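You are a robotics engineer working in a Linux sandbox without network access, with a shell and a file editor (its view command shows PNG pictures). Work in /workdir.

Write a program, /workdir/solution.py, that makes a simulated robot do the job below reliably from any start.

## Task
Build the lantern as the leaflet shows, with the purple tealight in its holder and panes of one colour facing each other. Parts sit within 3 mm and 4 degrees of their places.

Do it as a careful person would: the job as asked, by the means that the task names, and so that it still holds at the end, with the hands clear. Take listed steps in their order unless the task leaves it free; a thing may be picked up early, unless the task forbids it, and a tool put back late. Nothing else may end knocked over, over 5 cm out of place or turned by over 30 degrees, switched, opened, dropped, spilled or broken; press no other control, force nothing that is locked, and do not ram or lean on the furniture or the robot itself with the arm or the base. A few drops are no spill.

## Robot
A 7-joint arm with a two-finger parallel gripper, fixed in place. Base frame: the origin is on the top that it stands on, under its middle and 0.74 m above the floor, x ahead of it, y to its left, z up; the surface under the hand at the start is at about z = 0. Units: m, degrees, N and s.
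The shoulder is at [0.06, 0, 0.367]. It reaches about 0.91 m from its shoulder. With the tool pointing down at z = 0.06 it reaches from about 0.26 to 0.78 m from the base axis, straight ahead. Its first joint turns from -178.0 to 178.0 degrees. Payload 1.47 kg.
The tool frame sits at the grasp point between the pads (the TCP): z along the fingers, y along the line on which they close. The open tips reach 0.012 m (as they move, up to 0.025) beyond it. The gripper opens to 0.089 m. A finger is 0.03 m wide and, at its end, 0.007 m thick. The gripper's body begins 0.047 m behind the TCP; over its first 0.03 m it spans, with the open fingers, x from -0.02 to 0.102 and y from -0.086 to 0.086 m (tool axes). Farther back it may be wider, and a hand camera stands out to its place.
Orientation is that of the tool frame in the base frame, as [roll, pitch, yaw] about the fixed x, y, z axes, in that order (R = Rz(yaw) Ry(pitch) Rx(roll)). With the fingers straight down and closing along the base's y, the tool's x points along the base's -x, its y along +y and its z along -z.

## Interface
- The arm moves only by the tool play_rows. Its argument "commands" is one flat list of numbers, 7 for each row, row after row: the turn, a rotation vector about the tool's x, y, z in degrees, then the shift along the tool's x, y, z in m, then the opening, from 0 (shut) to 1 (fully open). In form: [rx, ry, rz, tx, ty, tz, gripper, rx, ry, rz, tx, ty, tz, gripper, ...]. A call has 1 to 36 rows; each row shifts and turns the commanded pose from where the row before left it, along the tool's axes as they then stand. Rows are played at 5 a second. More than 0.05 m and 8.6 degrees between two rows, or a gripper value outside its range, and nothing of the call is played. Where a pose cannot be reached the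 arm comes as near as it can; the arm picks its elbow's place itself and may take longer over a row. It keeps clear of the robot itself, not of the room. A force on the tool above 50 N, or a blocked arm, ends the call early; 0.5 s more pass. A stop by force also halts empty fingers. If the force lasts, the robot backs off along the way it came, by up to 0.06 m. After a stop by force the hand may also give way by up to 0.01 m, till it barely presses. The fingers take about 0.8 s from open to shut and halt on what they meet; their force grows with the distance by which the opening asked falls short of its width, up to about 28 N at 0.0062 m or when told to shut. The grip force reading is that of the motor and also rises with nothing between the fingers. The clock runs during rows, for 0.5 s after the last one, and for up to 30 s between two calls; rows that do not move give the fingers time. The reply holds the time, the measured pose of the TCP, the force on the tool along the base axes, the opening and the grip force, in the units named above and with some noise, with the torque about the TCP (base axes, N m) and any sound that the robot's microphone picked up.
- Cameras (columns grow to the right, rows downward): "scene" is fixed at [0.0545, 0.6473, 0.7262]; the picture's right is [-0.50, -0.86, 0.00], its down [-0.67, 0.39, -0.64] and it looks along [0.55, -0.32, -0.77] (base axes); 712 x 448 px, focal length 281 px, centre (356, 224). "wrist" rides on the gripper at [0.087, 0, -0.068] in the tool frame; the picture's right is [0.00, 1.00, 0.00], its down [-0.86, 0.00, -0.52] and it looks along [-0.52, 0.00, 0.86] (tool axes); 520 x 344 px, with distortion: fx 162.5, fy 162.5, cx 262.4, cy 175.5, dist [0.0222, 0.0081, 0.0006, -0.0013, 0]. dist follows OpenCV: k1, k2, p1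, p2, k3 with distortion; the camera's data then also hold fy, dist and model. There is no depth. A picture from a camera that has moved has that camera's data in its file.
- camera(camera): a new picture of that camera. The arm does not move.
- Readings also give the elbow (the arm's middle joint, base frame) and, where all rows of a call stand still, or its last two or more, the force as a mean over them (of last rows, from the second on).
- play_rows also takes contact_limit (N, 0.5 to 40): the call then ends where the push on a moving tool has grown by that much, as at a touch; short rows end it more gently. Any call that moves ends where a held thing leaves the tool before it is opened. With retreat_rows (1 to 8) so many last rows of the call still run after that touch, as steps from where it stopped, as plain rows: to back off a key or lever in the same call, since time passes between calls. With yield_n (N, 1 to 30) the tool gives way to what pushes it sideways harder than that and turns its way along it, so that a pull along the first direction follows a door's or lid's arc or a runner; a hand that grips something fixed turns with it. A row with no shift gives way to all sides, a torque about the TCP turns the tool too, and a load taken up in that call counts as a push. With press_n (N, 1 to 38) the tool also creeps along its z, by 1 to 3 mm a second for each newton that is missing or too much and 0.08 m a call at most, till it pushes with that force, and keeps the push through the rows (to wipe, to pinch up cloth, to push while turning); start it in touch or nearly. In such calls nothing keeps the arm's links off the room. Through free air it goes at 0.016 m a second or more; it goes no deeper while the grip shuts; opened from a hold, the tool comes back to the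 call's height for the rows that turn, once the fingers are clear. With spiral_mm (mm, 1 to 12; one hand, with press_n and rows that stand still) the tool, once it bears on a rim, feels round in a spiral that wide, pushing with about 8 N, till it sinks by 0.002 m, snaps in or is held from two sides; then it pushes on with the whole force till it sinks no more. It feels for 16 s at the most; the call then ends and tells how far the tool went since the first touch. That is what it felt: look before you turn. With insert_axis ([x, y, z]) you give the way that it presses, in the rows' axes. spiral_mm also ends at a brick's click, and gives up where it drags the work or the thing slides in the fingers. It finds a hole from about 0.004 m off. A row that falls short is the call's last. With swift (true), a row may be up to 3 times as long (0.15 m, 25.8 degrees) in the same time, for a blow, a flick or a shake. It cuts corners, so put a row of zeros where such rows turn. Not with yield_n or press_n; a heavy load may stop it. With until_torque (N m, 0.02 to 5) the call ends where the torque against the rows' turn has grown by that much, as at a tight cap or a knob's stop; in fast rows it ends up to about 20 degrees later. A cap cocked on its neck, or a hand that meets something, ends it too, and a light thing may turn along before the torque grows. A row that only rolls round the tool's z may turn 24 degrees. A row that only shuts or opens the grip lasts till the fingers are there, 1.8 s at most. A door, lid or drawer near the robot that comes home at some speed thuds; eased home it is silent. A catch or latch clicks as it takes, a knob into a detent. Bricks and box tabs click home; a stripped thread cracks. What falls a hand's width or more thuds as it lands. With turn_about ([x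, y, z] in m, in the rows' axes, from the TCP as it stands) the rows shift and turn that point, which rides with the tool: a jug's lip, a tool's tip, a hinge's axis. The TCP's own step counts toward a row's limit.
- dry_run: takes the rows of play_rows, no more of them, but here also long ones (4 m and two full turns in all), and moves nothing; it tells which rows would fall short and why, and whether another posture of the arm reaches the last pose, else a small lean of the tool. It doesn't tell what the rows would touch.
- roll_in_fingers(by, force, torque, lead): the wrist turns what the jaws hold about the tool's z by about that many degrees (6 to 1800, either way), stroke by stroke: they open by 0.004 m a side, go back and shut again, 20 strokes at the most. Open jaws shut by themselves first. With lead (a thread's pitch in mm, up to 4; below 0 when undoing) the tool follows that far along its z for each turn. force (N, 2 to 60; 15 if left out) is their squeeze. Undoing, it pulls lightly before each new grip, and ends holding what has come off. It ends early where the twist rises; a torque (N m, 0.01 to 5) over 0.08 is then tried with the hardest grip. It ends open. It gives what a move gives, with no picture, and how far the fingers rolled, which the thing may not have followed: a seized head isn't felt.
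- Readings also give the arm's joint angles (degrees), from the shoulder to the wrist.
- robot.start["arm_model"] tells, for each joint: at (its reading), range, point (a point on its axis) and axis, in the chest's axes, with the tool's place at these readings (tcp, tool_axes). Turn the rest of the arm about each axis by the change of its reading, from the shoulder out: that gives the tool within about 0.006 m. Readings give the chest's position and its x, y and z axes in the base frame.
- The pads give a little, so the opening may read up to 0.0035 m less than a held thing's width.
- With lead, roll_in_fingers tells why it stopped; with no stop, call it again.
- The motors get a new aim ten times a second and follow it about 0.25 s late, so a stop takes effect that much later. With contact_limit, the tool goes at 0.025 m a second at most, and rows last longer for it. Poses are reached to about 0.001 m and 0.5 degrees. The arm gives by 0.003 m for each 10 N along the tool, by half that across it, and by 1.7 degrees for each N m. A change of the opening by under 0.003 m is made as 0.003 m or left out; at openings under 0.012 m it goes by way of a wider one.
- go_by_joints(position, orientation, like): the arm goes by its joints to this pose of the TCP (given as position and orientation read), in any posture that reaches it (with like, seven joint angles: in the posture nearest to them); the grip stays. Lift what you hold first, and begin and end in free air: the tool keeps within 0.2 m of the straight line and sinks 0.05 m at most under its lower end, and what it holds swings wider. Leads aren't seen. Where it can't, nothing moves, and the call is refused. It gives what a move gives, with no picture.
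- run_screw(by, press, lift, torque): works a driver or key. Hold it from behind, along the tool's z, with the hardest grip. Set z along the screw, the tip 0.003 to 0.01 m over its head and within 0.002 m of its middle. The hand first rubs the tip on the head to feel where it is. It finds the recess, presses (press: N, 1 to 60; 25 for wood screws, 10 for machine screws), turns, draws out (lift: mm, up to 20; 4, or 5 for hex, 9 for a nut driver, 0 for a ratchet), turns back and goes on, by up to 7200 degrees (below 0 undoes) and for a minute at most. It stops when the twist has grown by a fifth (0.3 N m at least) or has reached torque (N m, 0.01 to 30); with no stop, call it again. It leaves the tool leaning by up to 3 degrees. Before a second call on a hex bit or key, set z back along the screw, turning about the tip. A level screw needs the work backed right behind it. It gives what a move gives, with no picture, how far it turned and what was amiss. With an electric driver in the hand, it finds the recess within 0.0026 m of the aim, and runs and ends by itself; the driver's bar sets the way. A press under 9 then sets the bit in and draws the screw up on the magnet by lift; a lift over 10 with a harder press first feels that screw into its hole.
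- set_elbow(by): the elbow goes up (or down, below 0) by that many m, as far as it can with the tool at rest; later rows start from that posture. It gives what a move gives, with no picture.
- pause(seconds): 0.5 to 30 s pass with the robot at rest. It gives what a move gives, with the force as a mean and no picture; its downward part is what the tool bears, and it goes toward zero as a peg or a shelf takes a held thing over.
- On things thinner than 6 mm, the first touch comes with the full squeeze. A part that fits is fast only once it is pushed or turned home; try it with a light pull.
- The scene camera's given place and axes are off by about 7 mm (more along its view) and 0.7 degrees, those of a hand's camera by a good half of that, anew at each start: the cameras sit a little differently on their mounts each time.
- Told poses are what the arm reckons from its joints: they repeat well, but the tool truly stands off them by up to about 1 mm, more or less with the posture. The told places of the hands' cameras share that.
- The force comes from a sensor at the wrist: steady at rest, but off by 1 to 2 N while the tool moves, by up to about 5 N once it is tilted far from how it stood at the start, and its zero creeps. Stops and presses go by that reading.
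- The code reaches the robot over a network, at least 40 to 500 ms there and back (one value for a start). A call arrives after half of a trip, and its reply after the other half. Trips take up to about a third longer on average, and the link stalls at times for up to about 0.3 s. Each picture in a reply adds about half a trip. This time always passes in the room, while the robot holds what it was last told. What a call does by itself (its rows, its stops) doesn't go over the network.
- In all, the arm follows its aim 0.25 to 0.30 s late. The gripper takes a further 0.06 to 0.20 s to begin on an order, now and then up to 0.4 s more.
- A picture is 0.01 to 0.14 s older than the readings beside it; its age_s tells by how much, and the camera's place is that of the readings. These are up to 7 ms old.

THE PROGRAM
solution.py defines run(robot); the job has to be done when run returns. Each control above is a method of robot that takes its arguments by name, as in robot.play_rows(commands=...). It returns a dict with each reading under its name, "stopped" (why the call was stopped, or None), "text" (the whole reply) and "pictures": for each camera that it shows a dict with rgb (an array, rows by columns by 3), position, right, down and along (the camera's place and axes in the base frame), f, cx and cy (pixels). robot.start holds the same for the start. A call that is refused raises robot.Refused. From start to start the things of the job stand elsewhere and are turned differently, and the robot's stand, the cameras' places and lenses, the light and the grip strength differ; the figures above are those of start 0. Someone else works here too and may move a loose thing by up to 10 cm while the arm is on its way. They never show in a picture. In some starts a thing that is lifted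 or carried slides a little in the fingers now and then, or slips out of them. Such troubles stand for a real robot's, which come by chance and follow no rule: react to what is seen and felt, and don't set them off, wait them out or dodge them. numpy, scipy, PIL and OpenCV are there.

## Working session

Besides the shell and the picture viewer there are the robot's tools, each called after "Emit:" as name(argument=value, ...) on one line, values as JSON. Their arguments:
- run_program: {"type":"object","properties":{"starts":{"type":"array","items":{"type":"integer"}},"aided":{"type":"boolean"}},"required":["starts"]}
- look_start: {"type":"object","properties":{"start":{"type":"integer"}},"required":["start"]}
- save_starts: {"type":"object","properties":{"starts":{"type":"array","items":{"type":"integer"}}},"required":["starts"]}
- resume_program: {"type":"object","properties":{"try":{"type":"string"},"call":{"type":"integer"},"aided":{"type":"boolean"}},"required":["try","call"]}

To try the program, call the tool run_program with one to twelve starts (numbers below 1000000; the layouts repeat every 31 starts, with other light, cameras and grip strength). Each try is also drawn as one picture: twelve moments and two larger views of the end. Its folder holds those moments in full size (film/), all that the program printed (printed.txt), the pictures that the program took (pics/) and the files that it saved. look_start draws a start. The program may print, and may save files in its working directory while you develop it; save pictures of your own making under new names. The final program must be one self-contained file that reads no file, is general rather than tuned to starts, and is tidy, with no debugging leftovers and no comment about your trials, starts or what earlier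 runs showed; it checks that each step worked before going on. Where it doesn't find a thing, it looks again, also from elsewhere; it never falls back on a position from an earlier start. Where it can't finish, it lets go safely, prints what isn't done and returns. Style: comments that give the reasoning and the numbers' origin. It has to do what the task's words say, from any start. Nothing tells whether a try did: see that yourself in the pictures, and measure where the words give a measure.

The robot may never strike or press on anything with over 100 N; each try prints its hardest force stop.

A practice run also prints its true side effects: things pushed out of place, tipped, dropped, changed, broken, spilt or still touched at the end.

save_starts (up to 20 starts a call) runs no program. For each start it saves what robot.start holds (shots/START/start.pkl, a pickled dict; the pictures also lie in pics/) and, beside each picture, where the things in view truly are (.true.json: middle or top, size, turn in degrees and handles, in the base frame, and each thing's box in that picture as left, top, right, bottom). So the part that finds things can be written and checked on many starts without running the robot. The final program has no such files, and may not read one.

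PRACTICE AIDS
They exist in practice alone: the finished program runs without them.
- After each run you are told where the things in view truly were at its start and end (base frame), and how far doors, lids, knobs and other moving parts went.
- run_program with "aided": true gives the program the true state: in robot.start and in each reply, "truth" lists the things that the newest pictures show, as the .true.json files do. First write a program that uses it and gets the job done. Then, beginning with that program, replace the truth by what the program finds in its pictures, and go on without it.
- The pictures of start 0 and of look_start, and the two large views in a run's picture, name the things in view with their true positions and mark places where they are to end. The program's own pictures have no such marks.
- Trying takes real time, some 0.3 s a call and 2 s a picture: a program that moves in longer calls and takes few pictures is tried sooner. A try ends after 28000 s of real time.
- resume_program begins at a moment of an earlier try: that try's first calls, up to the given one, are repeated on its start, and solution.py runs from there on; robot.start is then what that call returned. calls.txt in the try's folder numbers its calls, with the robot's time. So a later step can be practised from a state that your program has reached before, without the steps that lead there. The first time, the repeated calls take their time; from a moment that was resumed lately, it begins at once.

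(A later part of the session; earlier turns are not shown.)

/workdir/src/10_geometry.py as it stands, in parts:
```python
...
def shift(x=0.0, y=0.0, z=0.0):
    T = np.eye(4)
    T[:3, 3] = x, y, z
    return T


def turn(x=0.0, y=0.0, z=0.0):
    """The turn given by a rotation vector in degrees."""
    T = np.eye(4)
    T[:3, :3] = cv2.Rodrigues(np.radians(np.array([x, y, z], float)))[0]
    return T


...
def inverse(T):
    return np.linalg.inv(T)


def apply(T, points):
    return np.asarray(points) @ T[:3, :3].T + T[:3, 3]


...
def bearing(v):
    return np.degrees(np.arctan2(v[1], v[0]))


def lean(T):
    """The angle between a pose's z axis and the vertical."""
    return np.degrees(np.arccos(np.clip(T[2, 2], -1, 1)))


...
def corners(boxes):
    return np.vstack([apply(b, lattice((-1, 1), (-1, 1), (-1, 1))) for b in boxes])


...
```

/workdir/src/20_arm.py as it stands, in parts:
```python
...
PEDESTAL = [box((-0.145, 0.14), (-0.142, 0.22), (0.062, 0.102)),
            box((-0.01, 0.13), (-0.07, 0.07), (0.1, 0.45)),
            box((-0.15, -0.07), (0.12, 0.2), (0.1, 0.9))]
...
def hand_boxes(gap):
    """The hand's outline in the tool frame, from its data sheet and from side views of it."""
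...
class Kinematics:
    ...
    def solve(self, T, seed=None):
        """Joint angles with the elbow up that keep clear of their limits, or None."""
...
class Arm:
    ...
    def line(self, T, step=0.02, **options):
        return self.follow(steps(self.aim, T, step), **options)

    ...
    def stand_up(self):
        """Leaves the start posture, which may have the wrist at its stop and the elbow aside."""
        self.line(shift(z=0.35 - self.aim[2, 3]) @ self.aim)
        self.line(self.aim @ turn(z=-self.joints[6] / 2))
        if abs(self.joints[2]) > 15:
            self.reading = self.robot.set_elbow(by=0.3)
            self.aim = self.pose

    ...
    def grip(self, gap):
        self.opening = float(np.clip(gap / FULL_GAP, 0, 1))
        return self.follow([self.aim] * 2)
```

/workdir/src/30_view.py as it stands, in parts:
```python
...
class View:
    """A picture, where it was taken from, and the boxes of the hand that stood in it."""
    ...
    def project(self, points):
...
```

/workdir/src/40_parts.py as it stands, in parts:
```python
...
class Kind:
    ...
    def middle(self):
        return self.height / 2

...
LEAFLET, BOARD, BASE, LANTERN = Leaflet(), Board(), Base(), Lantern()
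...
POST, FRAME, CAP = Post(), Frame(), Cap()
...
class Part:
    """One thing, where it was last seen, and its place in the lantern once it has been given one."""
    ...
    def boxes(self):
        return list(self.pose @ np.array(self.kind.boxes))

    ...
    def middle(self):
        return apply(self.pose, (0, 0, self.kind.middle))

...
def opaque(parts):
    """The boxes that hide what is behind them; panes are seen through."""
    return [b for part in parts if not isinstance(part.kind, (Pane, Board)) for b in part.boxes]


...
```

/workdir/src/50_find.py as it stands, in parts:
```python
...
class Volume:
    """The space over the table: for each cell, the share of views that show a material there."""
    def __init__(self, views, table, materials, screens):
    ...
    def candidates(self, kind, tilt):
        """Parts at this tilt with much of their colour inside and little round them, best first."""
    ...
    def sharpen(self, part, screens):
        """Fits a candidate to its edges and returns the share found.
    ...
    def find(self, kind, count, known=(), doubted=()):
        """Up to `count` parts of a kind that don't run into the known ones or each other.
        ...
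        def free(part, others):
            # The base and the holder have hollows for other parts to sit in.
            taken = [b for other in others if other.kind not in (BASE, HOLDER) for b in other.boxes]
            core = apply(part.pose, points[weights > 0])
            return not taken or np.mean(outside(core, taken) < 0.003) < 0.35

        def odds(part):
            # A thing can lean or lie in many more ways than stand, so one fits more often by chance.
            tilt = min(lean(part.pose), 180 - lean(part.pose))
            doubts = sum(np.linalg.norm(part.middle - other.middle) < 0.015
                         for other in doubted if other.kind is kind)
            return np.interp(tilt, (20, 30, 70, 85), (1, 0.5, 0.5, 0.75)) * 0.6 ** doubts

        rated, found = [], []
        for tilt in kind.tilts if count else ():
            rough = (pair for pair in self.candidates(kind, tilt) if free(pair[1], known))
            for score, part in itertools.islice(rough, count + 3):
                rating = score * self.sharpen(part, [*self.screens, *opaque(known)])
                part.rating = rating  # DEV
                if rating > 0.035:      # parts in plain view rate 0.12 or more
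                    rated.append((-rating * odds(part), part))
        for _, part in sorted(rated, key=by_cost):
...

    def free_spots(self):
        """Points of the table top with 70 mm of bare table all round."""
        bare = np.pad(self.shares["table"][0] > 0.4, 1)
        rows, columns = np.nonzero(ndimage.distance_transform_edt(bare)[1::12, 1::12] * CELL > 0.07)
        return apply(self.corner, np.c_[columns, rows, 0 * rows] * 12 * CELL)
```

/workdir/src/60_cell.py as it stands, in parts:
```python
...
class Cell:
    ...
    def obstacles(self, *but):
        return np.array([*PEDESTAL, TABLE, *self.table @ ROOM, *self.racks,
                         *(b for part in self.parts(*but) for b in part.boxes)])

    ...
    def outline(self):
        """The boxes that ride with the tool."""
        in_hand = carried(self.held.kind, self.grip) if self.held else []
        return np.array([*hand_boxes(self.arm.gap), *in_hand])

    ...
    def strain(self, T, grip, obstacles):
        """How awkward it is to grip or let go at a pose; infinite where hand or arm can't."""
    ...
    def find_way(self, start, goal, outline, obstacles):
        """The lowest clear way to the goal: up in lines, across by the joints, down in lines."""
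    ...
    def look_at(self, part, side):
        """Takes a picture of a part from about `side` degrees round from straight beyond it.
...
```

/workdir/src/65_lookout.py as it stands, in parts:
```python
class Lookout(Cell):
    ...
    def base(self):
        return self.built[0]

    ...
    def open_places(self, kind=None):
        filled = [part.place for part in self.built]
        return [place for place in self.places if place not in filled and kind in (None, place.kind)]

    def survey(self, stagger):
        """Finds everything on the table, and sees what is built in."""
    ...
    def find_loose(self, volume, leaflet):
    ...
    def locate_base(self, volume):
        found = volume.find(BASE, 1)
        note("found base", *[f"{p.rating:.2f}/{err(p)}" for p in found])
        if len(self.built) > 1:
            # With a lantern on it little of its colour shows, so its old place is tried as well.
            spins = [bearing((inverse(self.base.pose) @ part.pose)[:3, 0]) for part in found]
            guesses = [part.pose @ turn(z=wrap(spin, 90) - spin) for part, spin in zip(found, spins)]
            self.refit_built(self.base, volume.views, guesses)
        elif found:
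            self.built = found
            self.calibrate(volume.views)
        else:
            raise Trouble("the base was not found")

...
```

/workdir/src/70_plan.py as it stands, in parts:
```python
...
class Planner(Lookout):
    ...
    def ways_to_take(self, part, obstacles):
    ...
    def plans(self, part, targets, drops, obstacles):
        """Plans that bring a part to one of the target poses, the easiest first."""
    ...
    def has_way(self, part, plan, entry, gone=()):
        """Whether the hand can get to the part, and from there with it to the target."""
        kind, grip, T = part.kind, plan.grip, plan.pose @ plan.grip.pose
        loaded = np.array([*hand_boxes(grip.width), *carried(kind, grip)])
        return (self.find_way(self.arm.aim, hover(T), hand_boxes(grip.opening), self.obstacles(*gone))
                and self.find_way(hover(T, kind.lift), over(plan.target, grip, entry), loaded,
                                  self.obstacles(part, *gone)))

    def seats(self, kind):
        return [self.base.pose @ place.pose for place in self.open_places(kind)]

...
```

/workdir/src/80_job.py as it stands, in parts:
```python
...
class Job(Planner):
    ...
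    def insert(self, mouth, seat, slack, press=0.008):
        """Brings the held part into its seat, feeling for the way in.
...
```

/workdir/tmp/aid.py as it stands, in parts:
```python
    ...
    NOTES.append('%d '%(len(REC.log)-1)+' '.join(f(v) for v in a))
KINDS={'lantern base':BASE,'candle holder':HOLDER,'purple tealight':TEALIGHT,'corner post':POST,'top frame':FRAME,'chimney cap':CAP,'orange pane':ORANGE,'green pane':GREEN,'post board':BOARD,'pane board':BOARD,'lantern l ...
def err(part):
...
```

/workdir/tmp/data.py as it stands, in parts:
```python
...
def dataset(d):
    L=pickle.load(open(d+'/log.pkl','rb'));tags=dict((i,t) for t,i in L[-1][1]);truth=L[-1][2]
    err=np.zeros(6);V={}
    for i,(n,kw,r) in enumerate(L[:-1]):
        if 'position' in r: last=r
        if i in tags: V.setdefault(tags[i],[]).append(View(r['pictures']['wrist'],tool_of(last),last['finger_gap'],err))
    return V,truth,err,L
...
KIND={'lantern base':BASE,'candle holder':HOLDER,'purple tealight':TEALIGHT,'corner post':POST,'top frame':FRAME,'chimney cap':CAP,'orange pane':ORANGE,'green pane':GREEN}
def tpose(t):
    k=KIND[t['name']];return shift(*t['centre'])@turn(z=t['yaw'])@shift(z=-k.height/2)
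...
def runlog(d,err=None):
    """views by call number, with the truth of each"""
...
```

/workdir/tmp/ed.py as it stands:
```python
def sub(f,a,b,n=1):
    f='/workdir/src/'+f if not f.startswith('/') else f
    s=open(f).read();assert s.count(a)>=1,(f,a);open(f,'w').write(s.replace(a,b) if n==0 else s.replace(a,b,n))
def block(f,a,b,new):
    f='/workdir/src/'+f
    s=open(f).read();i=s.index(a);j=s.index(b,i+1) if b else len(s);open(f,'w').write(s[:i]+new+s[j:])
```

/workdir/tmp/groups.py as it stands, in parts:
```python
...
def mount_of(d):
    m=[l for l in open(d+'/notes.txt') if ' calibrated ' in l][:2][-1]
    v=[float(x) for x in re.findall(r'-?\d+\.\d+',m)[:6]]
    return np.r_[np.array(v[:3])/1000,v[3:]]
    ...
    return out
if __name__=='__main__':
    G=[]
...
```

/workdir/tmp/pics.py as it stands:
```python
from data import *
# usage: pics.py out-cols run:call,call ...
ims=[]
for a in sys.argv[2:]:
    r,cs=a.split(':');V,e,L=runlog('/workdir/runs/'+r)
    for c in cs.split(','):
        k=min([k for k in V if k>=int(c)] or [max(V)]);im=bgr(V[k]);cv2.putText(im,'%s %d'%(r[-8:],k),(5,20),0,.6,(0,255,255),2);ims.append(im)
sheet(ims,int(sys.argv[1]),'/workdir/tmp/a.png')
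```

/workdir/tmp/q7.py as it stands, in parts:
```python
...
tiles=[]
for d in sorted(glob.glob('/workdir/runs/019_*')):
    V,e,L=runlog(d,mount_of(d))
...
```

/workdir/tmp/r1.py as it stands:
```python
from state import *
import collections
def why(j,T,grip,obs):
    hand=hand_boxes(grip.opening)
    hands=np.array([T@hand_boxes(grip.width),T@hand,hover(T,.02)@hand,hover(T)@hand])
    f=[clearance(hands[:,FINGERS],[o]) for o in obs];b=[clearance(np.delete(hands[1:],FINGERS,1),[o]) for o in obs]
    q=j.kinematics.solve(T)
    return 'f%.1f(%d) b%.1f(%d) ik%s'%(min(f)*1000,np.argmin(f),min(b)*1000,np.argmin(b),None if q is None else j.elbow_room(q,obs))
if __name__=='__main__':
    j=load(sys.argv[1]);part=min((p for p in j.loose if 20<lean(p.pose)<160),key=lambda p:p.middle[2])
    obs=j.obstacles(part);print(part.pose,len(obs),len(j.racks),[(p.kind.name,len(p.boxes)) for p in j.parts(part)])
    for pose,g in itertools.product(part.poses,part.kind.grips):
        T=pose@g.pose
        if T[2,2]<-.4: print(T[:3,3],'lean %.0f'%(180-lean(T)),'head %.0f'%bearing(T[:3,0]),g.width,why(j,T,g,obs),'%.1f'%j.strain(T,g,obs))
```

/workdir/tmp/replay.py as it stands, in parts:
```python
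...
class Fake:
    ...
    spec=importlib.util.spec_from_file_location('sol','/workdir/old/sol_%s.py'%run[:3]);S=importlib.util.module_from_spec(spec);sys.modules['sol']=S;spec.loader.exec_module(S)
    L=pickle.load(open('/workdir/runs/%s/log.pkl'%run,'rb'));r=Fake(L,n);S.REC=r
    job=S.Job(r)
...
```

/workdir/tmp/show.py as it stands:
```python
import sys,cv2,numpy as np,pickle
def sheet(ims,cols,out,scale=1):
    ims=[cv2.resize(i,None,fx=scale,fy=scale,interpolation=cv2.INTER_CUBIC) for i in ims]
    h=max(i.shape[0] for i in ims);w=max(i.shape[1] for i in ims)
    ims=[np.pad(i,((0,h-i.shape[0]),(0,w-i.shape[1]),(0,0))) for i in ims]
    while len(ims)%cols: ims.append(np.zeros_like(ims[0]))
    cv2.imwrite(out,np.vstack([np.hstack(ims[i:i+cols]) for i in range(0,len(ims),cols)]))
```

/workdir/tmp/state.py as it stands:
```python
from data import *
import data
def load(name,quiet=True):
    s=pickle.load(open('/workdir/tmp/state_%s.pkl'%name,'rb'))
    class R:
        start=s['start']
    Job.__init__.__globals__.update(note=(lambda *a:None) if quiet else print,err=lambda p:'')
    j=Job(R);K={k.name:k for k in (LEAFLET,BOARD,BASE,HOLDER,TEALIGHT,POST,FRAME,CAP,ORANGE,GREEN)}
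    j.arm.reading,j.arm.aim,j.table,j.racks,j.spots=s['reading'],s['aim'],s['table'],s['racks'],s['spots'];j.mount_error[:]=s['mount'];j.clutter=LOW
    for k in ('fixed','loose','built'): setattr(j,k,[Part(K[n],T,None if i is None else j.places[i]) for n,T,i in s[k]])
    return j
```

View /workdir/tmp/a.png

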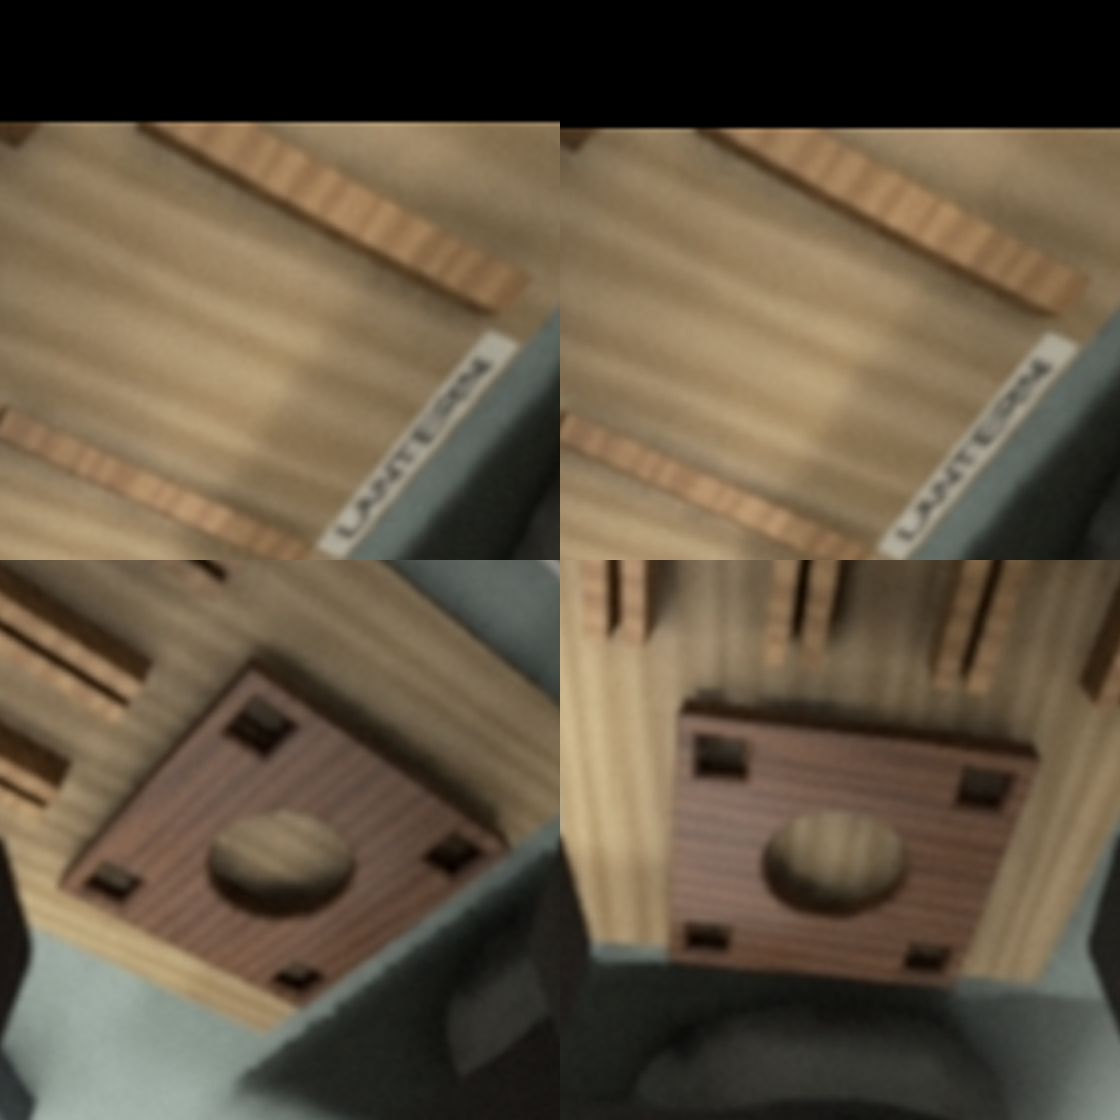

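```bash
cd /workdir/tmp; cat > hs.py <<'E'
from data import *
V,e,L=runlog('/workdir/runs/020_start8');seen={};ims=[]
for k,v in V.items():
    g=[L[i][2]['finger_gap'] for i in range(k-1,k-3,-1) if 'finger_gap' in L[i][2]][0]
    key=round(g,2);b=v.rgb[220:,100:420].mean()
    if key not in seen or b>seen[key][0]: seen[key]=(b,k,g)
print(seen)
for key in (0.0,0.02,0.04,0.09):
    b,k,g=seen[key];v=V[k]
    ys,zs=np.arange(-.1,.1,.00025),np.arange(.035,-.09,-.00025)
    P=np.stack(np.meshgrid([.016],ys,zs,indexing='ij'),-1)[0].transpose(1,0,2)
    px=v.project(apply(v.tool,P)).astype(np.float32)
    im=cv2.remap(np.clip(255*(v.rgb/255)**.6,0,255).astype(np.uint8)[...,::-1].copy(),px[...,0],px[...,1],cv2.INTER_CUBIC)
    to=lambda y,z:(int((y+.1)/.00025),int((.035-z)/.00025))
    for y in np.arange(-.1,.1,.01): cv2.line(im,to(y,.035),to(y,.033),(0,0,255),1)
    for B in hand_boxes(g)[:7]:
        c=corners([B]);cv2.rectangle(im,to(c[:,1].min(),c[:,2].max()),to(c[:,1].max(),c[:,2].min()),(0,255,255),1)
    cv2.putText(im,'%.4f'%g,(5,30),0,.7,(0,0,255),2);ims.append(im)
cv2.imwrite('a.png',np.vstack([np.hstack(ims[:2]),np.hstack(ims[2:])]))
E
python hs.py
```

```text
{0.09: (np.float32(124.91385), 629, 0.0888), 0.07: (np.float32(85.507256), 44, 0.066), 0.05: (np.float32(91.78042), 56, 0.046), 0.06: (np.float32(83.08574), 85, 0.058), 0.04: (np.float32(103.67213), 276, 0.036), 0.02: (np.float32(97.70346), 245, 0.016), 0.0: (np.float32(110.862015), 446, 0.0029)}
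```

View /workdir/tmp/a.png

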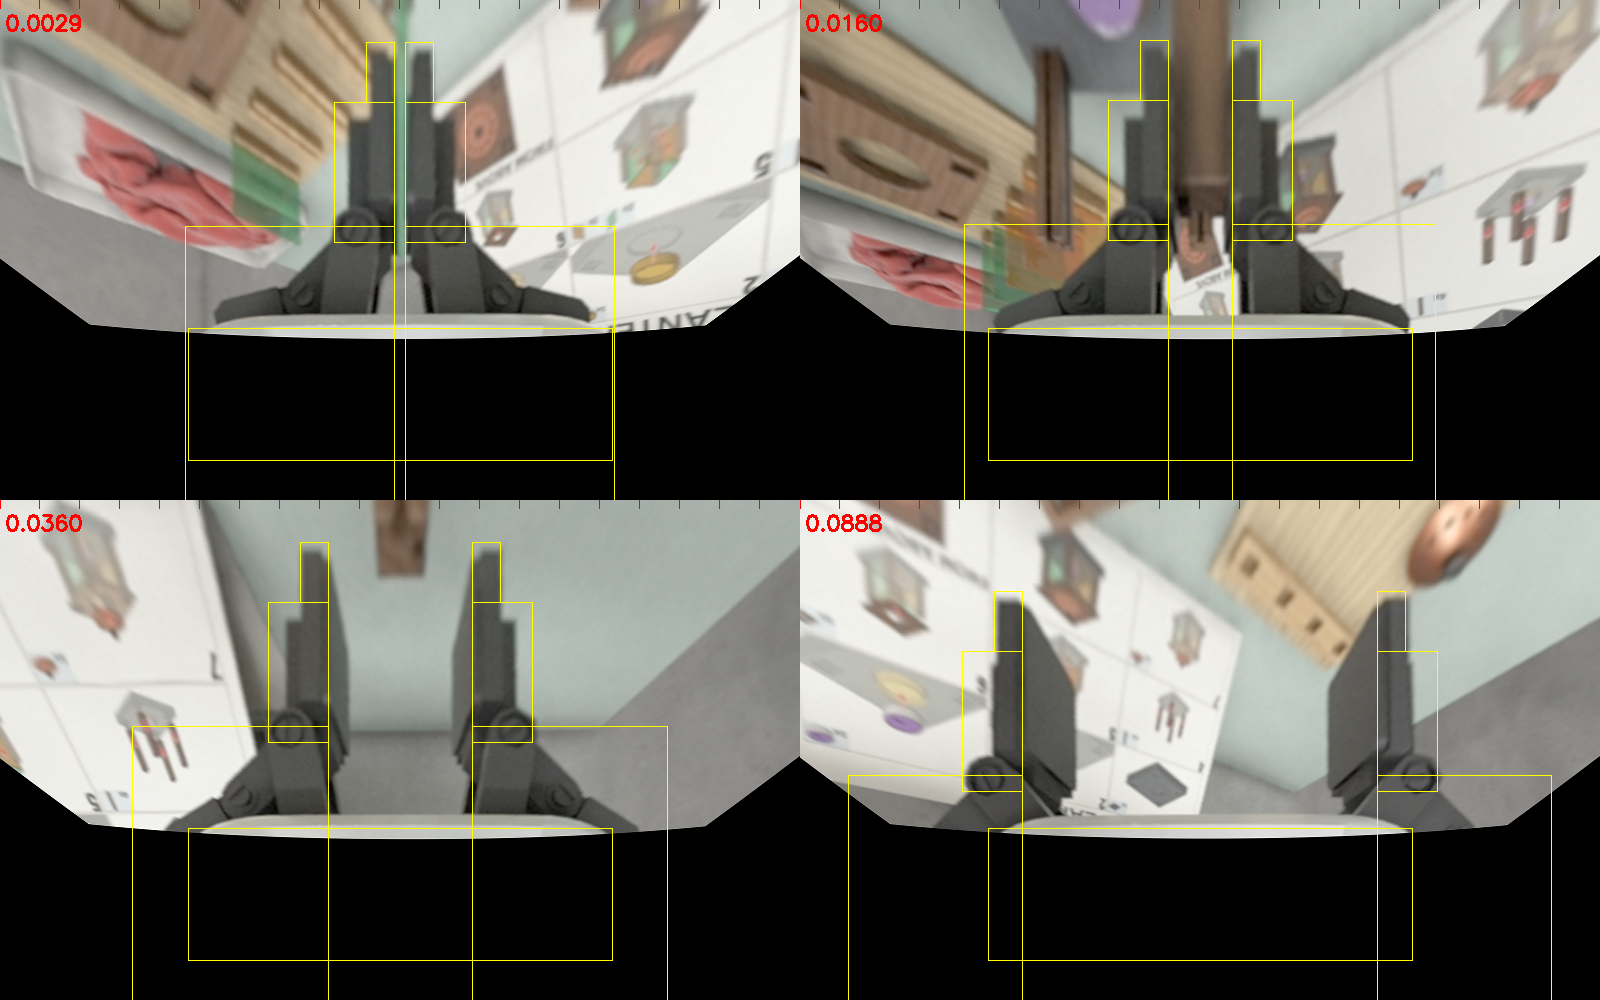

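```bash
cd /workdir/tmp; (python replay.py 020_start14 216 >/dev/null; python replay.py 020_start11 271 > /dev/null) & 
cat > surv0.py <<'E'
"""state after the first survey, with the present code"""
from replay import *
import glob,re
sys.path.insert(0,'/workdir');import solution as S
for d in sorted(glob.glob('/workdir/runs/019_*')+glob.glob('/workdir/runs/020_*')):
    L=pickle.load(open(d+'/log.pkl','rb'));r=Fake(L,60);S.REC=r;job=S.Job(r)
    try: job.arm.stand_up();job.survey(0)
    except Exception as e: print(d,repr(e));continue
    P=lambda ps:[(p.kind.name,p.pose,job.places.index(p.place) if p.place else None) for p in ps]
    pickle.dump(dict(start=r.start,reading=job.arm.reading,aim=job.arm.aim,table=job.table,mount=job.mount_error,racks=job.racks,spots=job.spots,fixed=P(job.fixed),loose=P(job.loose),built=P(job.built)),open('/workdir/tmp/state_L%s.pkl'%re.findall(r'\d+$',d)[0],'wb'))
E
time python surv0.py; wait; ls state_*
```

```text
state_020_start10_540.pkl
state_020_start11_271.pkl
state_020_start14_216.pkl
state_020_start9_274.pkl
state_020_start9_770.pkl
state_L0.pkl
state_L1.pkl
state_L10.pkl
state_L11.pkl
state_L12.pkl
state_L13.pkl
state_L14.pkl
state_L15.pkl
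state_L2.pkl
state_L3.pkl
state_L4.pkl
state_L5.pkl
state_L6.pkl
state_L7.pkl
state_L8.pkl
state_L9.pkl
real	6m28.998s
user	7m37.702s
sys	0m6.484s
```

```bash
cd /workdir/tmp; cat > r3.py <<'E'
from r1 import *
j=load('020_start14_216');part=min((p for p in j.loose if p.kind is POST),key=lambda p:p.middle[0]);print(part.pose)
part.pose=shift(.75,.2,.011)@turn(z=137)
obs=j.obstacles(part)
W=j.ways_to_take(part,obs)
for c,pose,g in W:
    T=pose@g.pose;print('%.1f'%c,'flip',lean(pose)>90,'lean %.0f head %.0f'%(180-lean(T),bearing(T[:3,0])),j.kinematics.solve(T).round(),['%.1f'%j.strain(shift(z=.002)@s@g.pose,g,obs) for s in j.seats(POST)])
for c in j.plans(part,j.seats(POST),(0,),obs)[:3]: print(180-lean(c.grip.pose),bool(j.has_way(part,c,.016)))
j=load('020_start11_271');part=[p for p in j.loose if p.kind is POST][0];print(part.pose,j.arm.aim)
def pf(T):
    w=j.find_way(j.arm.aim,T,j.outline(),j.obstacles());print(T[:3,3],'lean %.0f'%(180-lean(T)),w is not None,j.kinematics.solve(T).round());return w
j.picture_from=pf
for s in (-60,0,60): print(s);j.look_at(part,s)
E
python r3.py
```

```text
[[ 0.74  0.68  0.    0.79]
 [-0.68  0.74  0.    0.24]
 [ 0.    0.    1.    0.01]
 [ 0.    0.    0.    1.  ]]
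1.7 flip False lean 10 head 47 [ 13.  57.   3.  64.   4.  50. -35.] ['1.3', '1.4']
2.1 flip False lean 20 head 47 [  8.  52.   8.  78.   8.  34. -41.] ['1.3', '1.7']
2.7 flip False lean 10 head -43 [21. 61. -5. 56. -6. 58. 65.] ['2.3', '1.4']
2.8 flip False lean 20 head -43 [ 27.  57. -10.  66. -12.  49.  72.] ['2.4', '1.5']
2.9 flip False lean 10 head -133 [ 13.  57.   3.  64.   4.  50. 145.] ['0.1', '1.7']
3.1 flip False lean 20 head 137 [  27.   57.  -10.   66.  -12.   49. -108.] ['1.1', '0.0']
3.1 flip False lean 20 head -133 [  8.  52.   8.  78.   8.  34. 139.] ['0.1', '1.4']
3.2 flip False lean 30 head 47 [  1.  50.  17.  88.  15.  20. -51.] ['1.4', '2.0']
3.2 flip False lean 10 head 137 [  21.   61.   -5.   56.   -6.   58. -115.] ['1.2', '0.0']
3.4 flip False lean 30 head -43 [ 34.  56. -17.  72. -20.  43.  82.] ['2.4', '1.6']
3.6 flip False lean 30 head 137 [ 34.  56. -17.  72. -20.  43. -98.] ['1.1', '0.0']
4.0 flip False lean 30 head -133 [  1.  50.  17.  88.  15.  20. 129.] ['0.0', '1.2']
5.5 flip False lean 60 head 47 [-39.  79.  63. 104.  14. -12. -91.] ['1.4', '2.0']
5.8 flip False lean 60 head -43 [ 58.  69. -42.  78. -36.  38. 114.] ['3.5', '1.6']
6.1 flip False lean 60 head -133 [-39.  79.  63. 104.  14. -12.  89.] ['0.0', '0.4']
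6.3 flip False lean 50 head 137 [ 52.  63. -35.  79. -31.  37. -76.] ['0.9', '0.0']
6.6 flip False lean 60 head 137 [ 58.  69. -42.  78. -36.  38. -66.] ['2.1', '0.0']
6.7 flip False lean 50 head -133 [-29.  64.  49. 102.   8.  -6. 110.] ['0.0', '0.9']
7.4 flip False lean 40 head 137 [ 44.  58. -26.  78. -27.  39. -85.] ['1.0', '0.0']
7.8 flip False lean 40 head -133 [-15.  53.  34.  98.  19.   5. 115.] ['0.0', '1.0']
8.5 flip False lean 30 head 137 [ 36.  56. -18.  75. -20.  42. -96.] ['1.1', '0.0']
8.9 flip False lean 30 head -133 [ -2.  48.  18.  92.  16.  18. 126.] ['0.0', '1.1']
9.9 flip True lean 30 head -133 [ -3.  60.  21.  88.  11.  11. 126.] ['inf', 'inf']
10.3 flip True lean 30 head 137 [ 37.  66. -20.  71. -17.  37. -94.] ['inf', 'inf']
10.000000000000028 True
10.000000000000028 True
10.000000000000028 True
[[-0.74  0.36 -0.57  0.81]
 [-0.68 -0.37  0.63 -0.54]
 [ 0.02  0.85  0.52  0.01]
 [ 0.    0.    0.    1.  ]] [[-0.99 -0.12 -0.    0.24]
 [-0.12  0.99  0.   -0.37]
 [ 0.    0.   -1.    0.19]
 [ 0.    0.    0.    1.  ]]
-60
0
60
```

```bash
cd /workdir; for d in runs/019_* runs/020_*; do echo -n "${d: -7} "; awk '/calibrated/{c++} c<2' $d/notes.txt | grep 'found post' | sed 's/.*found post//; s/\(0\.[0-9][0-9]\)[0-9]*/\1/; s/ y[-0-9.]*//' | tr '\n' ' '; echo; done; cd tmp; python pics.py 3 020_start11:5,7,9,11,13,15 
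```

```text
_start0  0.26 <1 -1 0 L0/0>  0.23 <0 0 0 L0/0>  0.20 <0 0 0 L0/0>  0.20 <-2 -2 0 L0/0> 
_start1  0.22 <0 0 0 L0/0>  0.21 <1 1 0 L0/0>  0.20 <-1 0 0 L0/0>  0.19 <-1 -1 0 L0/0> 
start12  0.32 <1 0 0 L0/0>  0.24 <0 0 0 L0/0>  0.22 <0 0 0 L0/0>  0.21 <0 1 0 L0/0> 
start15  0.31 <0 0 0 L0/0>  0.27 <0 -1 0 L0/0>  0.20 <0 0 0 L0/0>  0.19 <-1 -1 0 L0/0> 
_start2  0.27 <0 1 0 L0/0>  0.25 <0 1 0 L0/0>  0.22 <0 1 0 L0/0>  0.18 <0 1 0 L0/0> 
_start3  0.32 <-1 -1 0 L0/0>  0.22 <-1 -1 0 L0/0>  0.17 <0 -1 0 L0/0>  0.15 <0 -2 0 L0/0> 
_start5  0.37 <0 1 0 L0/0>  0.31 <0 0 0 L0/0>  0.25 <0 1 0 L0/0>  0.24 <0 0 0 L0/0> 
_start6  0.27 <-1 0 0 L0/0>  0.24 <-1 -1 0 L0/0>  0.24 <0 -1 0 L0/0>  0.17 <0 0 0 L0/0> 
start10  0.24 <0 0 0 L0/0>  0.23 <-1 1 0 L0/0>  0.21 <0 0 0 L0/0>  0.17 <0 0 0 L0/0> 
start11  0.29 <-1 0 0 L0/0>  0.21 <-1 0 0 L0/0>  0.19 <1 -3 0 L0/0>  0.26 <42 -113 -34 L59/0> 
start13  0.25 <2 1 0 L0/0>  0.23 <2 2 0 L0/0>  0.19 <2 1 0 L0/0>  0.15 <1 0 0 L0/0> 
start14  0.31 <1 0 0 L0/0>  0.19 <0 1 0 L0/0>  0.16 <52 5 -12 L20/0>  0.14 <0 0 0 L0/0> 
_start4  0.25 <0 0 0 L0/0>  0.22 <0 0 0 L0/0>  0.21 <0 0 0 L0/0>  0.15 <-1 -2 0 L0/0> 
_start7  0.25 <-1 2 0 L0/0>  0.23 <0 1 0 L0/0>  0.20 <-1 0 0 L0/0>  0.19 <-1 0 0 L0/0> 
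_start8  0.24 <-2 1 0 L0/0>  0.18 <-2 -1 0 L0/0>  0.18 <-1 -1 0 L0/0>  0.13 <0 1 0 L0/0> 
_start9  0.37 <0 0 0 L0/0>  0.27 <0 -1 0 L0/0>  0.26 <-1 -1 0 L0/0>  0.22 <-1 -1 0 L0/0> 
```

View /workdir/tmp/a.png

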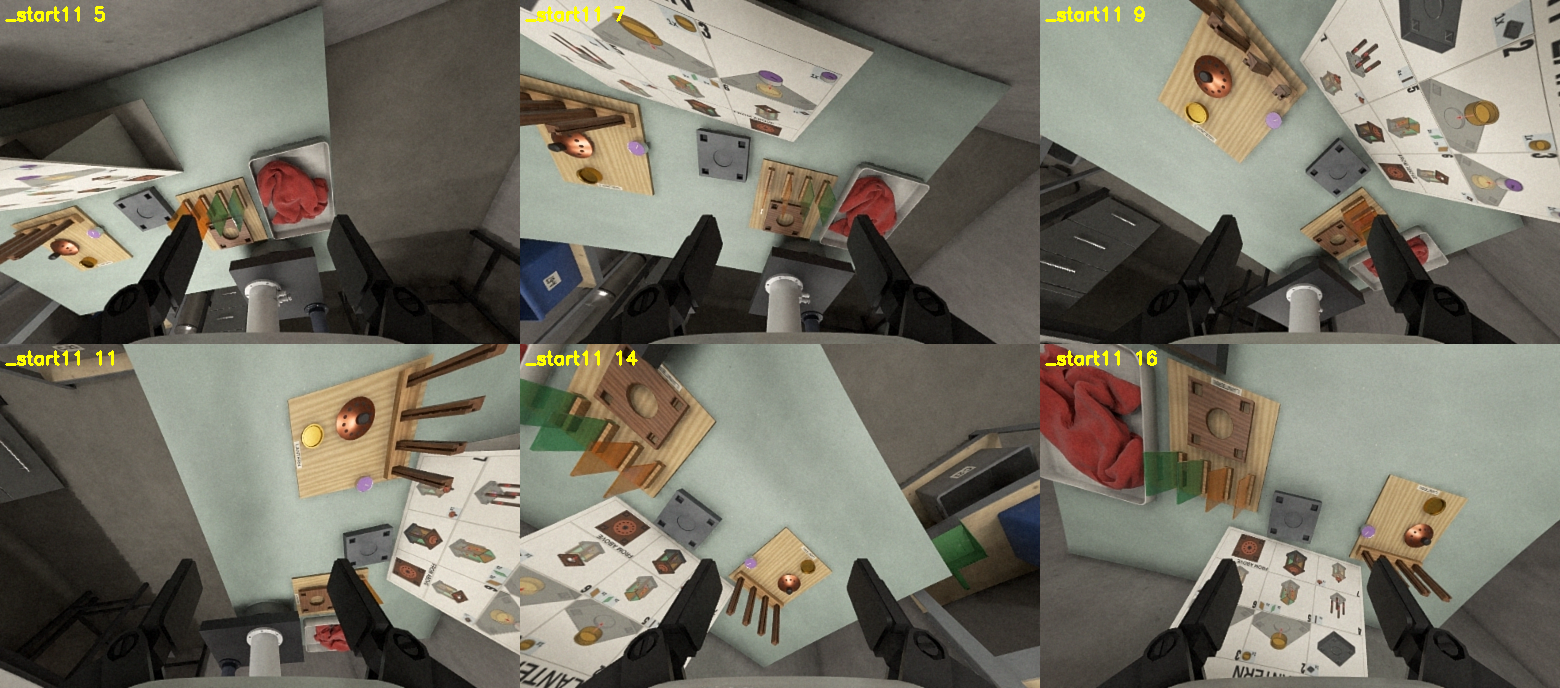

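```bash
cd /workdir/tmp; cat > sv.py <<'E'
"""all logged surveys, found anew with the present code; prints what is wrong"""
from groups import *
import time
G=Volume.__init__.__globals__;G.update(note=lambda *a:None,err=lambda p:'')
def surveys_of(d):
    f='/workdir/tmp/sv_%s.pkl'%os.path.basename(d)
    if not os.path.exists(f):
        V,e,L=runlog(d,mount_of(d));out=[];keys=sorted(V);last=None
        for c in [int(l.split()[0]) for l in open(d+'/notes.txt') if 'found base' in l]:
            ks=[k for k in keys if k<=c][-8:];ks=[k for k in ks if abs(V[k].tool[2,3]-.35)<.003]
            truth=[]
            for k in ks:
                for t in V[k].truth:
                    if t['name'] in KIND and not any(t['name']==u['name'] and np.linalg.norm(np.subtract(t['centre'],u['centre']))<.01 for u in truth): truth.append(t)
            sig=sorted((t['name'],*np.round(t['centre'],2)) for t in truth)
            if sig==last: continue
            last=sig
            for k in ks: V[k].rgb=V[k].rgb.astype(np.uint8)
            out.append((c,[V[k].__dict__ for k in ks],truth))
        pickle.dump((L[0][2],out),open(f,'wb'))
    start,out=pickle.load(open(f,'rb'))
    for c,ds,truth in out:
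        vs=[]
        for x in ds:
            v=View.__new__(View);v.__dict__.update(x);v.rgb=v.rgb.astype(np.float32);vs.append(v)
        yield c,start,vs,truth
def one(d):
  for c,start,vs,truth in surveys_of(d):
    class R: pass
    R.start=start;j=Job(R);t0=time.time()
    B=tpose([t for t in truth if 'base' in t['name']][0]);j.built=[Part(BASE,B)];left=[]
    for ang in (0,90):
        ok=[t for t in truth if t['name']=='orange pane' and np.linalg.norm(apply(inverse(B@turn(z=ang)),t['centre'])*(1,0,1)-(0,0,.0785))<.005]
        if ok: B=B@turn(z=ang);j.base.pose=B;break
    for t in truth:
        if 'base' in t['name']: continue
        pl=[p for p in j.open_places(KIND[t['name']]) if np.linalg.norm(Part(p.kind,B@p.pose).middle-t['centre'])<.004]
        if pl: j.built.append(Part(pl[0].kind,B@pl[0].pose,pl[0]))
        else: left.append(t)
    vol=Volume(vs,j.table,("slate","paper","pine","table"),PEDESTAL);leaf=vol.find(LEAFLET,1);j.fixed=leaf+vol.find(BOARD,2)
    vol=Volume(vs,j.table,list({p.kind.material for p in j.places}),[*PEDESTAL,*opaque(leaf)]);j.find_loose(vol,leaf);bad=[]
    for t in left:
        e=min([np.linalg.norm(p.middle-t['centre']) for p in j.loose if p.kind is KIND[t['name']]]+[9])
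        if e>.009: bad.append('%s %s tilt%d e%.0f'%(t['name'],t['centre'],t['tilt'],e*1000))
    print(d[-11:],c,len(left),'%.0fs'%(time.time()-t0),bad,flush=True)
if __name__=='__main__':
    import multiprocessing as mp
    cv2.setNumThreads(1)
    with mp.Pool(2) as p: p.map(one,sorted(sum((glob.glob('/workdir/runs/'+a) for a in sys.argv[1:]),[])),1)
E
python - <<'E'
from ed import *
block('50_find.py','        rated, found = [], []','    def free_spots','''        def rated(score, part, others):
            part.rating = score * self.sharpen(part, [*self.screens, *opaque(others)])  # DEV
            return part.rating * odds(part), part.rating, score, part

        options, found = [], []
        for tilt in kind.tilts if count else ():
            rough = (pair for pair in self.candidates(kind, tilt) if free(pair[1], known))
            options += [rated(*pair, known) for pair in itertools.islice(rough, count + 3)]
        while len(found) < count:
            # Parts in plain view rate 0.12 or more.
            options = sorted((option for option in options
                              if option[1] > 0.035 and free(option[3], [*known, *found])), key=by_cost)
            if not options:
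                break
            found.append(options.pop()[3])
        return found

''')
sub('50_find.py','''            found.append(options.pop()[3])
''','''            best = options.pop()[3]
            if found and opaque(found):
                # What lies in line with the parts found so far may be no more than their outlines.
                again = rated(*options_score, best, [*known, *found])
''') if 0 else None
E
export OMP_NUM_THREADS=1 OPENBLAS_NUM_THREADS=1; time python sv.py '020_start1[14]' 020_start9
```

```text
020_start14 21 12 22s ['corner post [0.786, 0.239, 0.076] tilt0 e55']
020_start11 20 12 23s ['corner post [0.675, -0.386, 0.076] tilt0 e53']
020_start14 241 8 16s []
020_start11 290 7 21s []
/020_start9 19 12 23s []
/020_start9 105 11 20s []
/020_start9 257 9 20s []
/020_start9 409 8 16s []
/020_start9 563 7 14s []
real	2m15.102s
user	2m55.538s
sys	0m2.974s
```

```bash
cd /workdir/tmp; cat > sv2.py <<'E'
from sv import *
for r in ('11','14'):
    c,start,vs,truth=next(surveys_of('/workdir/runs/020_start'+r))
    class R: pass
    R.start=start;j=Job(R)
    vol=Volume(vs,j.table,("slate","paper","pine","table"),PEDESTAL);leaf=vol.find(LEAFLET,1)
    vol=Volume(vs,j.table,['walnut'],[*PEDESTAL,*opaque(leaf)])
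    tp=[t for t in truth if 'post' in t['name']];print([t['centre'] for t in tp])
    for tilt in POST.tilts:
        for score,p in itertools.islice(vol.candidates(POST,tilt),7):
            m=p.middle;s=vol.sharpen(p,vol.screens)
            e=[np.linalg.norm(p.middle-t['centre']) for t in tp]
            oth=[tpose(t)@POST.boxes[0] for t,x in zip(tp,e) if x>.012]
            q=Part(POST,p.pose);s2=vol.sharpen(q,vol.screens+oth)
            if score*s>.05: print(tilt,m,'->',p.middle,'L%.0f score %.2f share %.2f/%.2f err %.0f'%(lean(p.pose),score,s,s2,min(e)*1000))
E
python sv2.py
```

```text
[[0.729, -0.383, 0.076], [0.675, -0.386, 0.076], [0.621, -0.389, 0.076], [0.567, -0.392, 0.076]]
0 [ 0.56 -0.4   0.09] -> [ 0.57 -0.39  0.08] L0 score 0.34 share 0.77/0.78 err 2
0 [ 0.73 -0.38  0.09] -> [ 0.73 -0.38  0.08] L0 score 0.32 share 0.95/0.96 err 1
0 [ 0.62 -0.4   0.09] -> [ 0.62 -0.39  0.09] L0 score 0.26 share 0.74/0.85 err 13
0 [ 0.79 -0.44  0.07] -> [ 0.79 -0.44  0.07] L2 score 0.26 share 0.61/0.54 err 83
0 [ 0.68 -0.4   0.09] -> [ 0.68 -0.39  0.09] L2 score 0.25 share 0.57/0.88 err 13
0 [ 0.73 -0.45  0.07] -> [ 0.74 -0.46  0.07] L0 score 0.22 share 0.57/0.54 err 75
0 [ 0.17 -0.26  0.07] -> [ 0.17 -0.25  0.08] L4 score 0.20 share 0.35/0.41 err 420
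30 [ 0.72 -0.38  0.08] -> [ 0.72 -0.38  0.08] L26 score 0.28 share 0.45/0.49 err 9
30 [ 0.75 -0.39  0.08] -> [ 0.74 -0.39  0.09] L26 score 0.27 share 0.46/0.51 err 21
30 [ 0.79 -0.45  0.06] -> [ 0.79 -0.44  0.07] L19 score 0.26 share 0.55/0.60 err 81
30 [ 0.76 -0.41  0.08] -> [ 0.76 -0.41  0.08] L32 score 0.26 share 0.48/0.73 err 41
30 [ 0.59 -0.4   0.08] -> [ 0.59 -0.39  0.08] L28 score 0.24 share 0.42/0.52 err 27
30 [ 0.73 -0.45  0.06] -> [ 0.73 -0.45  0.07] L31 score 0.24 share 0.35/0.40 err 66
30 [ 0.15 -0.17  0.06] -> [ 0.14 -0.17  0.06] L31 score 0.22 share 0.36/0.33 err 479
60 [ 0.83 -0.48  0.05] -> [ 0.83 -0.48  0.05] L57 score 0.32 share 0.57/0.80 err 139
60 [ 0.77 -0.5   0.04] -> [ 0.77 -0.5   0.04] L59 score 0.32 share 0.81/0.00 err 125
60 [ 0.1  -0.17  0.04] -> [ 0.1  -0.17  0.05] L59 score 0.28 share 0.34/0.36 err 522
60 [ 0.77 -0.41  0.06] -> [ 0.76 -0.42  0.06] L63 score 0.25 share 0.46/0.58 err 55
60 [0.99 0.05 0.06] -> [0.99 0.04 0.07] L56 score 0.23 share 0.43/0.73 err 498
60 [1.01 0.05 0.05] -> [1.01 0.05 0.04] L63 score 0.23 share 0.61/0.63 err 520
60 [ 0.17 -0.2   0.04] -> [ 0.17 -0.2   0.05] L57 score 0.23 share 0.39/0.39 err 440
90 [ 0.11 -0.16  0.02] -> [ 0.11 -0.16  0.03] L95 score 0.33 share 0.39/0.42 err 510
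90 [ 0.17 -0.21  0.02] -> [ 0.17 -0.2   0.02] L89 score 0.31 share 0.55/0.57 err 443
90 [ 0.14 -0.17  0.03] -> [ 0.14 -0.17  0.04] L93 score 0.30 share 0.38/0.38 err 484
90 [ 0.81 -0.46  0.03] -> [ 0.81 -0.46  0.04] L85 score 0.30 share 0.48/0.84 err 120
90 [ 0.07 -0.21  0.02] -> [ 0.06 -0.21  0.02] L90 score 0.30 share 0.59/0.58 err 539
90 [ 0.85 -0.5   0.01] -> [ 0.85 -0.5   0.01] L92 score 0.29 share 0.42/1.00 err 182
90 [ 0.15 -0.2   0.02] -> [ 0.15 -0.19  0.01] L90 score 0.29 share 0.35/0.35 err 468
[[0.786, 0.239, 0.076], [0.75, 0.2, 0.076], [0.713, 0.16, 0.076], [0.676, 0.12, 0.076]]
0 [0.68 0.11 0.09] -> [0.68 0.12 0.09] L0 score 0.37 share 0.48/0.57 err 12
0 [0.83 0.24 0.07] -> [0.84 0.24 0.06] L20 score 0.26 share 0.65/0.78 err 55
0 [0.79 0.24 0.09] -> [0.79 0.24 0.08] L0 score 0.25 share 0.65/0.67 err 2
0 [0.71 0.16 0.09] -> [0.71 0.16 0.08] L0 score 0.24 share 0.76/0.83 err 2
0 [0.84 0.2  0.07] -> [0.84 0.2  0.06] L4 score 0.22 share 0.35/0.35 err 69
0 [0.79 0.15 0.07] -> [0.79 0.15 0.07] L12 score 0.21 share 0.37/0.27 err 66
0 [0.74 0.2  0.09] -> [0.75 0.2  0.08] L0 score 0.20 share 0.85/0.95 err 2
30 [0.82 0.24 0.08] -> [0.81 0.24 0.09] L31 score 0.30 share 0.61/0.74 err 29
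30 [0.7  0.14 0.08] -> [0.69 0.14 0.09] L30 score 0.24 share 0.39/0.42 err 26
30 [0.78 0.24 0.08] -> [0.78 0.24 0.08] L24 score 0.23 share 0.43/0.53 err 10
30 [0.68 0.11 0.08] -> [0.68 0.11 0.08] L29 score 0.23 share 0.35/0.39 err 7
30 [0.79 0.15 0.07] -> [0.79 0.15 0.06] L31 score 0.22 share 0.30/0.29 err 65
30 [0.74 0.2  0.08] -> [0.74 0.2  0.07] L25 score 0.22 share 0.36/0.45 err 10
30 [ 0.28 -0.08  0.06] -> [ 0.28 -0.07  0.06] L28 score 0.21 share 0.37/0.34 err 444
60 [0.89 0.2  0.04] -> [0.89 0.21 0.05] L58 score 0.29 share 0.57/0.46 err 113
60 [0.84 0.15 0.04] -> [0.84 0.15 0.05] L58 score 0.26 share 0.48/0.37 err 111
60 [ 0.21 -0.1   0.04] -> [ 0.21 -0.09  0.05] L61 score 0.26 share 0.31/0.32 err 512
60 [0.85 0.24 0.06] -> [0.84 0.25 0.08] L56 score 0.26 share 0.52/0.50 err 51
60 [ 0.21 -0.04  0.04] -> [ 0.21 -0.05  0.04] L69 score 0.23 share 0.38/0.40 err 496
60 [0.67 0.72 0.06] -> [0.68 0.72 0.08] L59 score 0.23 share 0.75/0.89 err 495
60 [ 0.19 -0.05  0.05] -> [ 0.18 -0.05  0.05] L59 score 0.23 share 0.33/0.33 err 520
90 [ 0.27 -0.03  0.02] -> [ 0.27 -0.03  0.02] L90 score 0.32 share 0.55/0.54 err 439
90 [ 0.19 -0.03  0.02] -> [ 0.19 -0.03  0.01] L84 score 0.30 share 0.56/0.55 err 514
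90 [ 0.25 -0.04  0.02] -> [ 0.24 -0.04  0.02] L86 score 0.29 share 0.32/0.33 err 464
90 [ 0.21 -0.1   0.03] -> [ 0.21 -0.1   0.02] L88 score 0.27 share 0.29/0.28 err 524
90 [0.86 0.2  0.03] -> [0.86 0.2  0.03] L91 score 0.27 share 0.41/0.33 err 95
90 [ 0.16 -0.06  0.02] -> [ 0.16 -0.06  0.02] L81 score 0.26 share 0.42/0.43 err 547
90 [ 0.27 -0.11  0.02] -> [ 0.27 -0.11  0.02] L91 score 0.23 share 0.53/0.55 err 474
```

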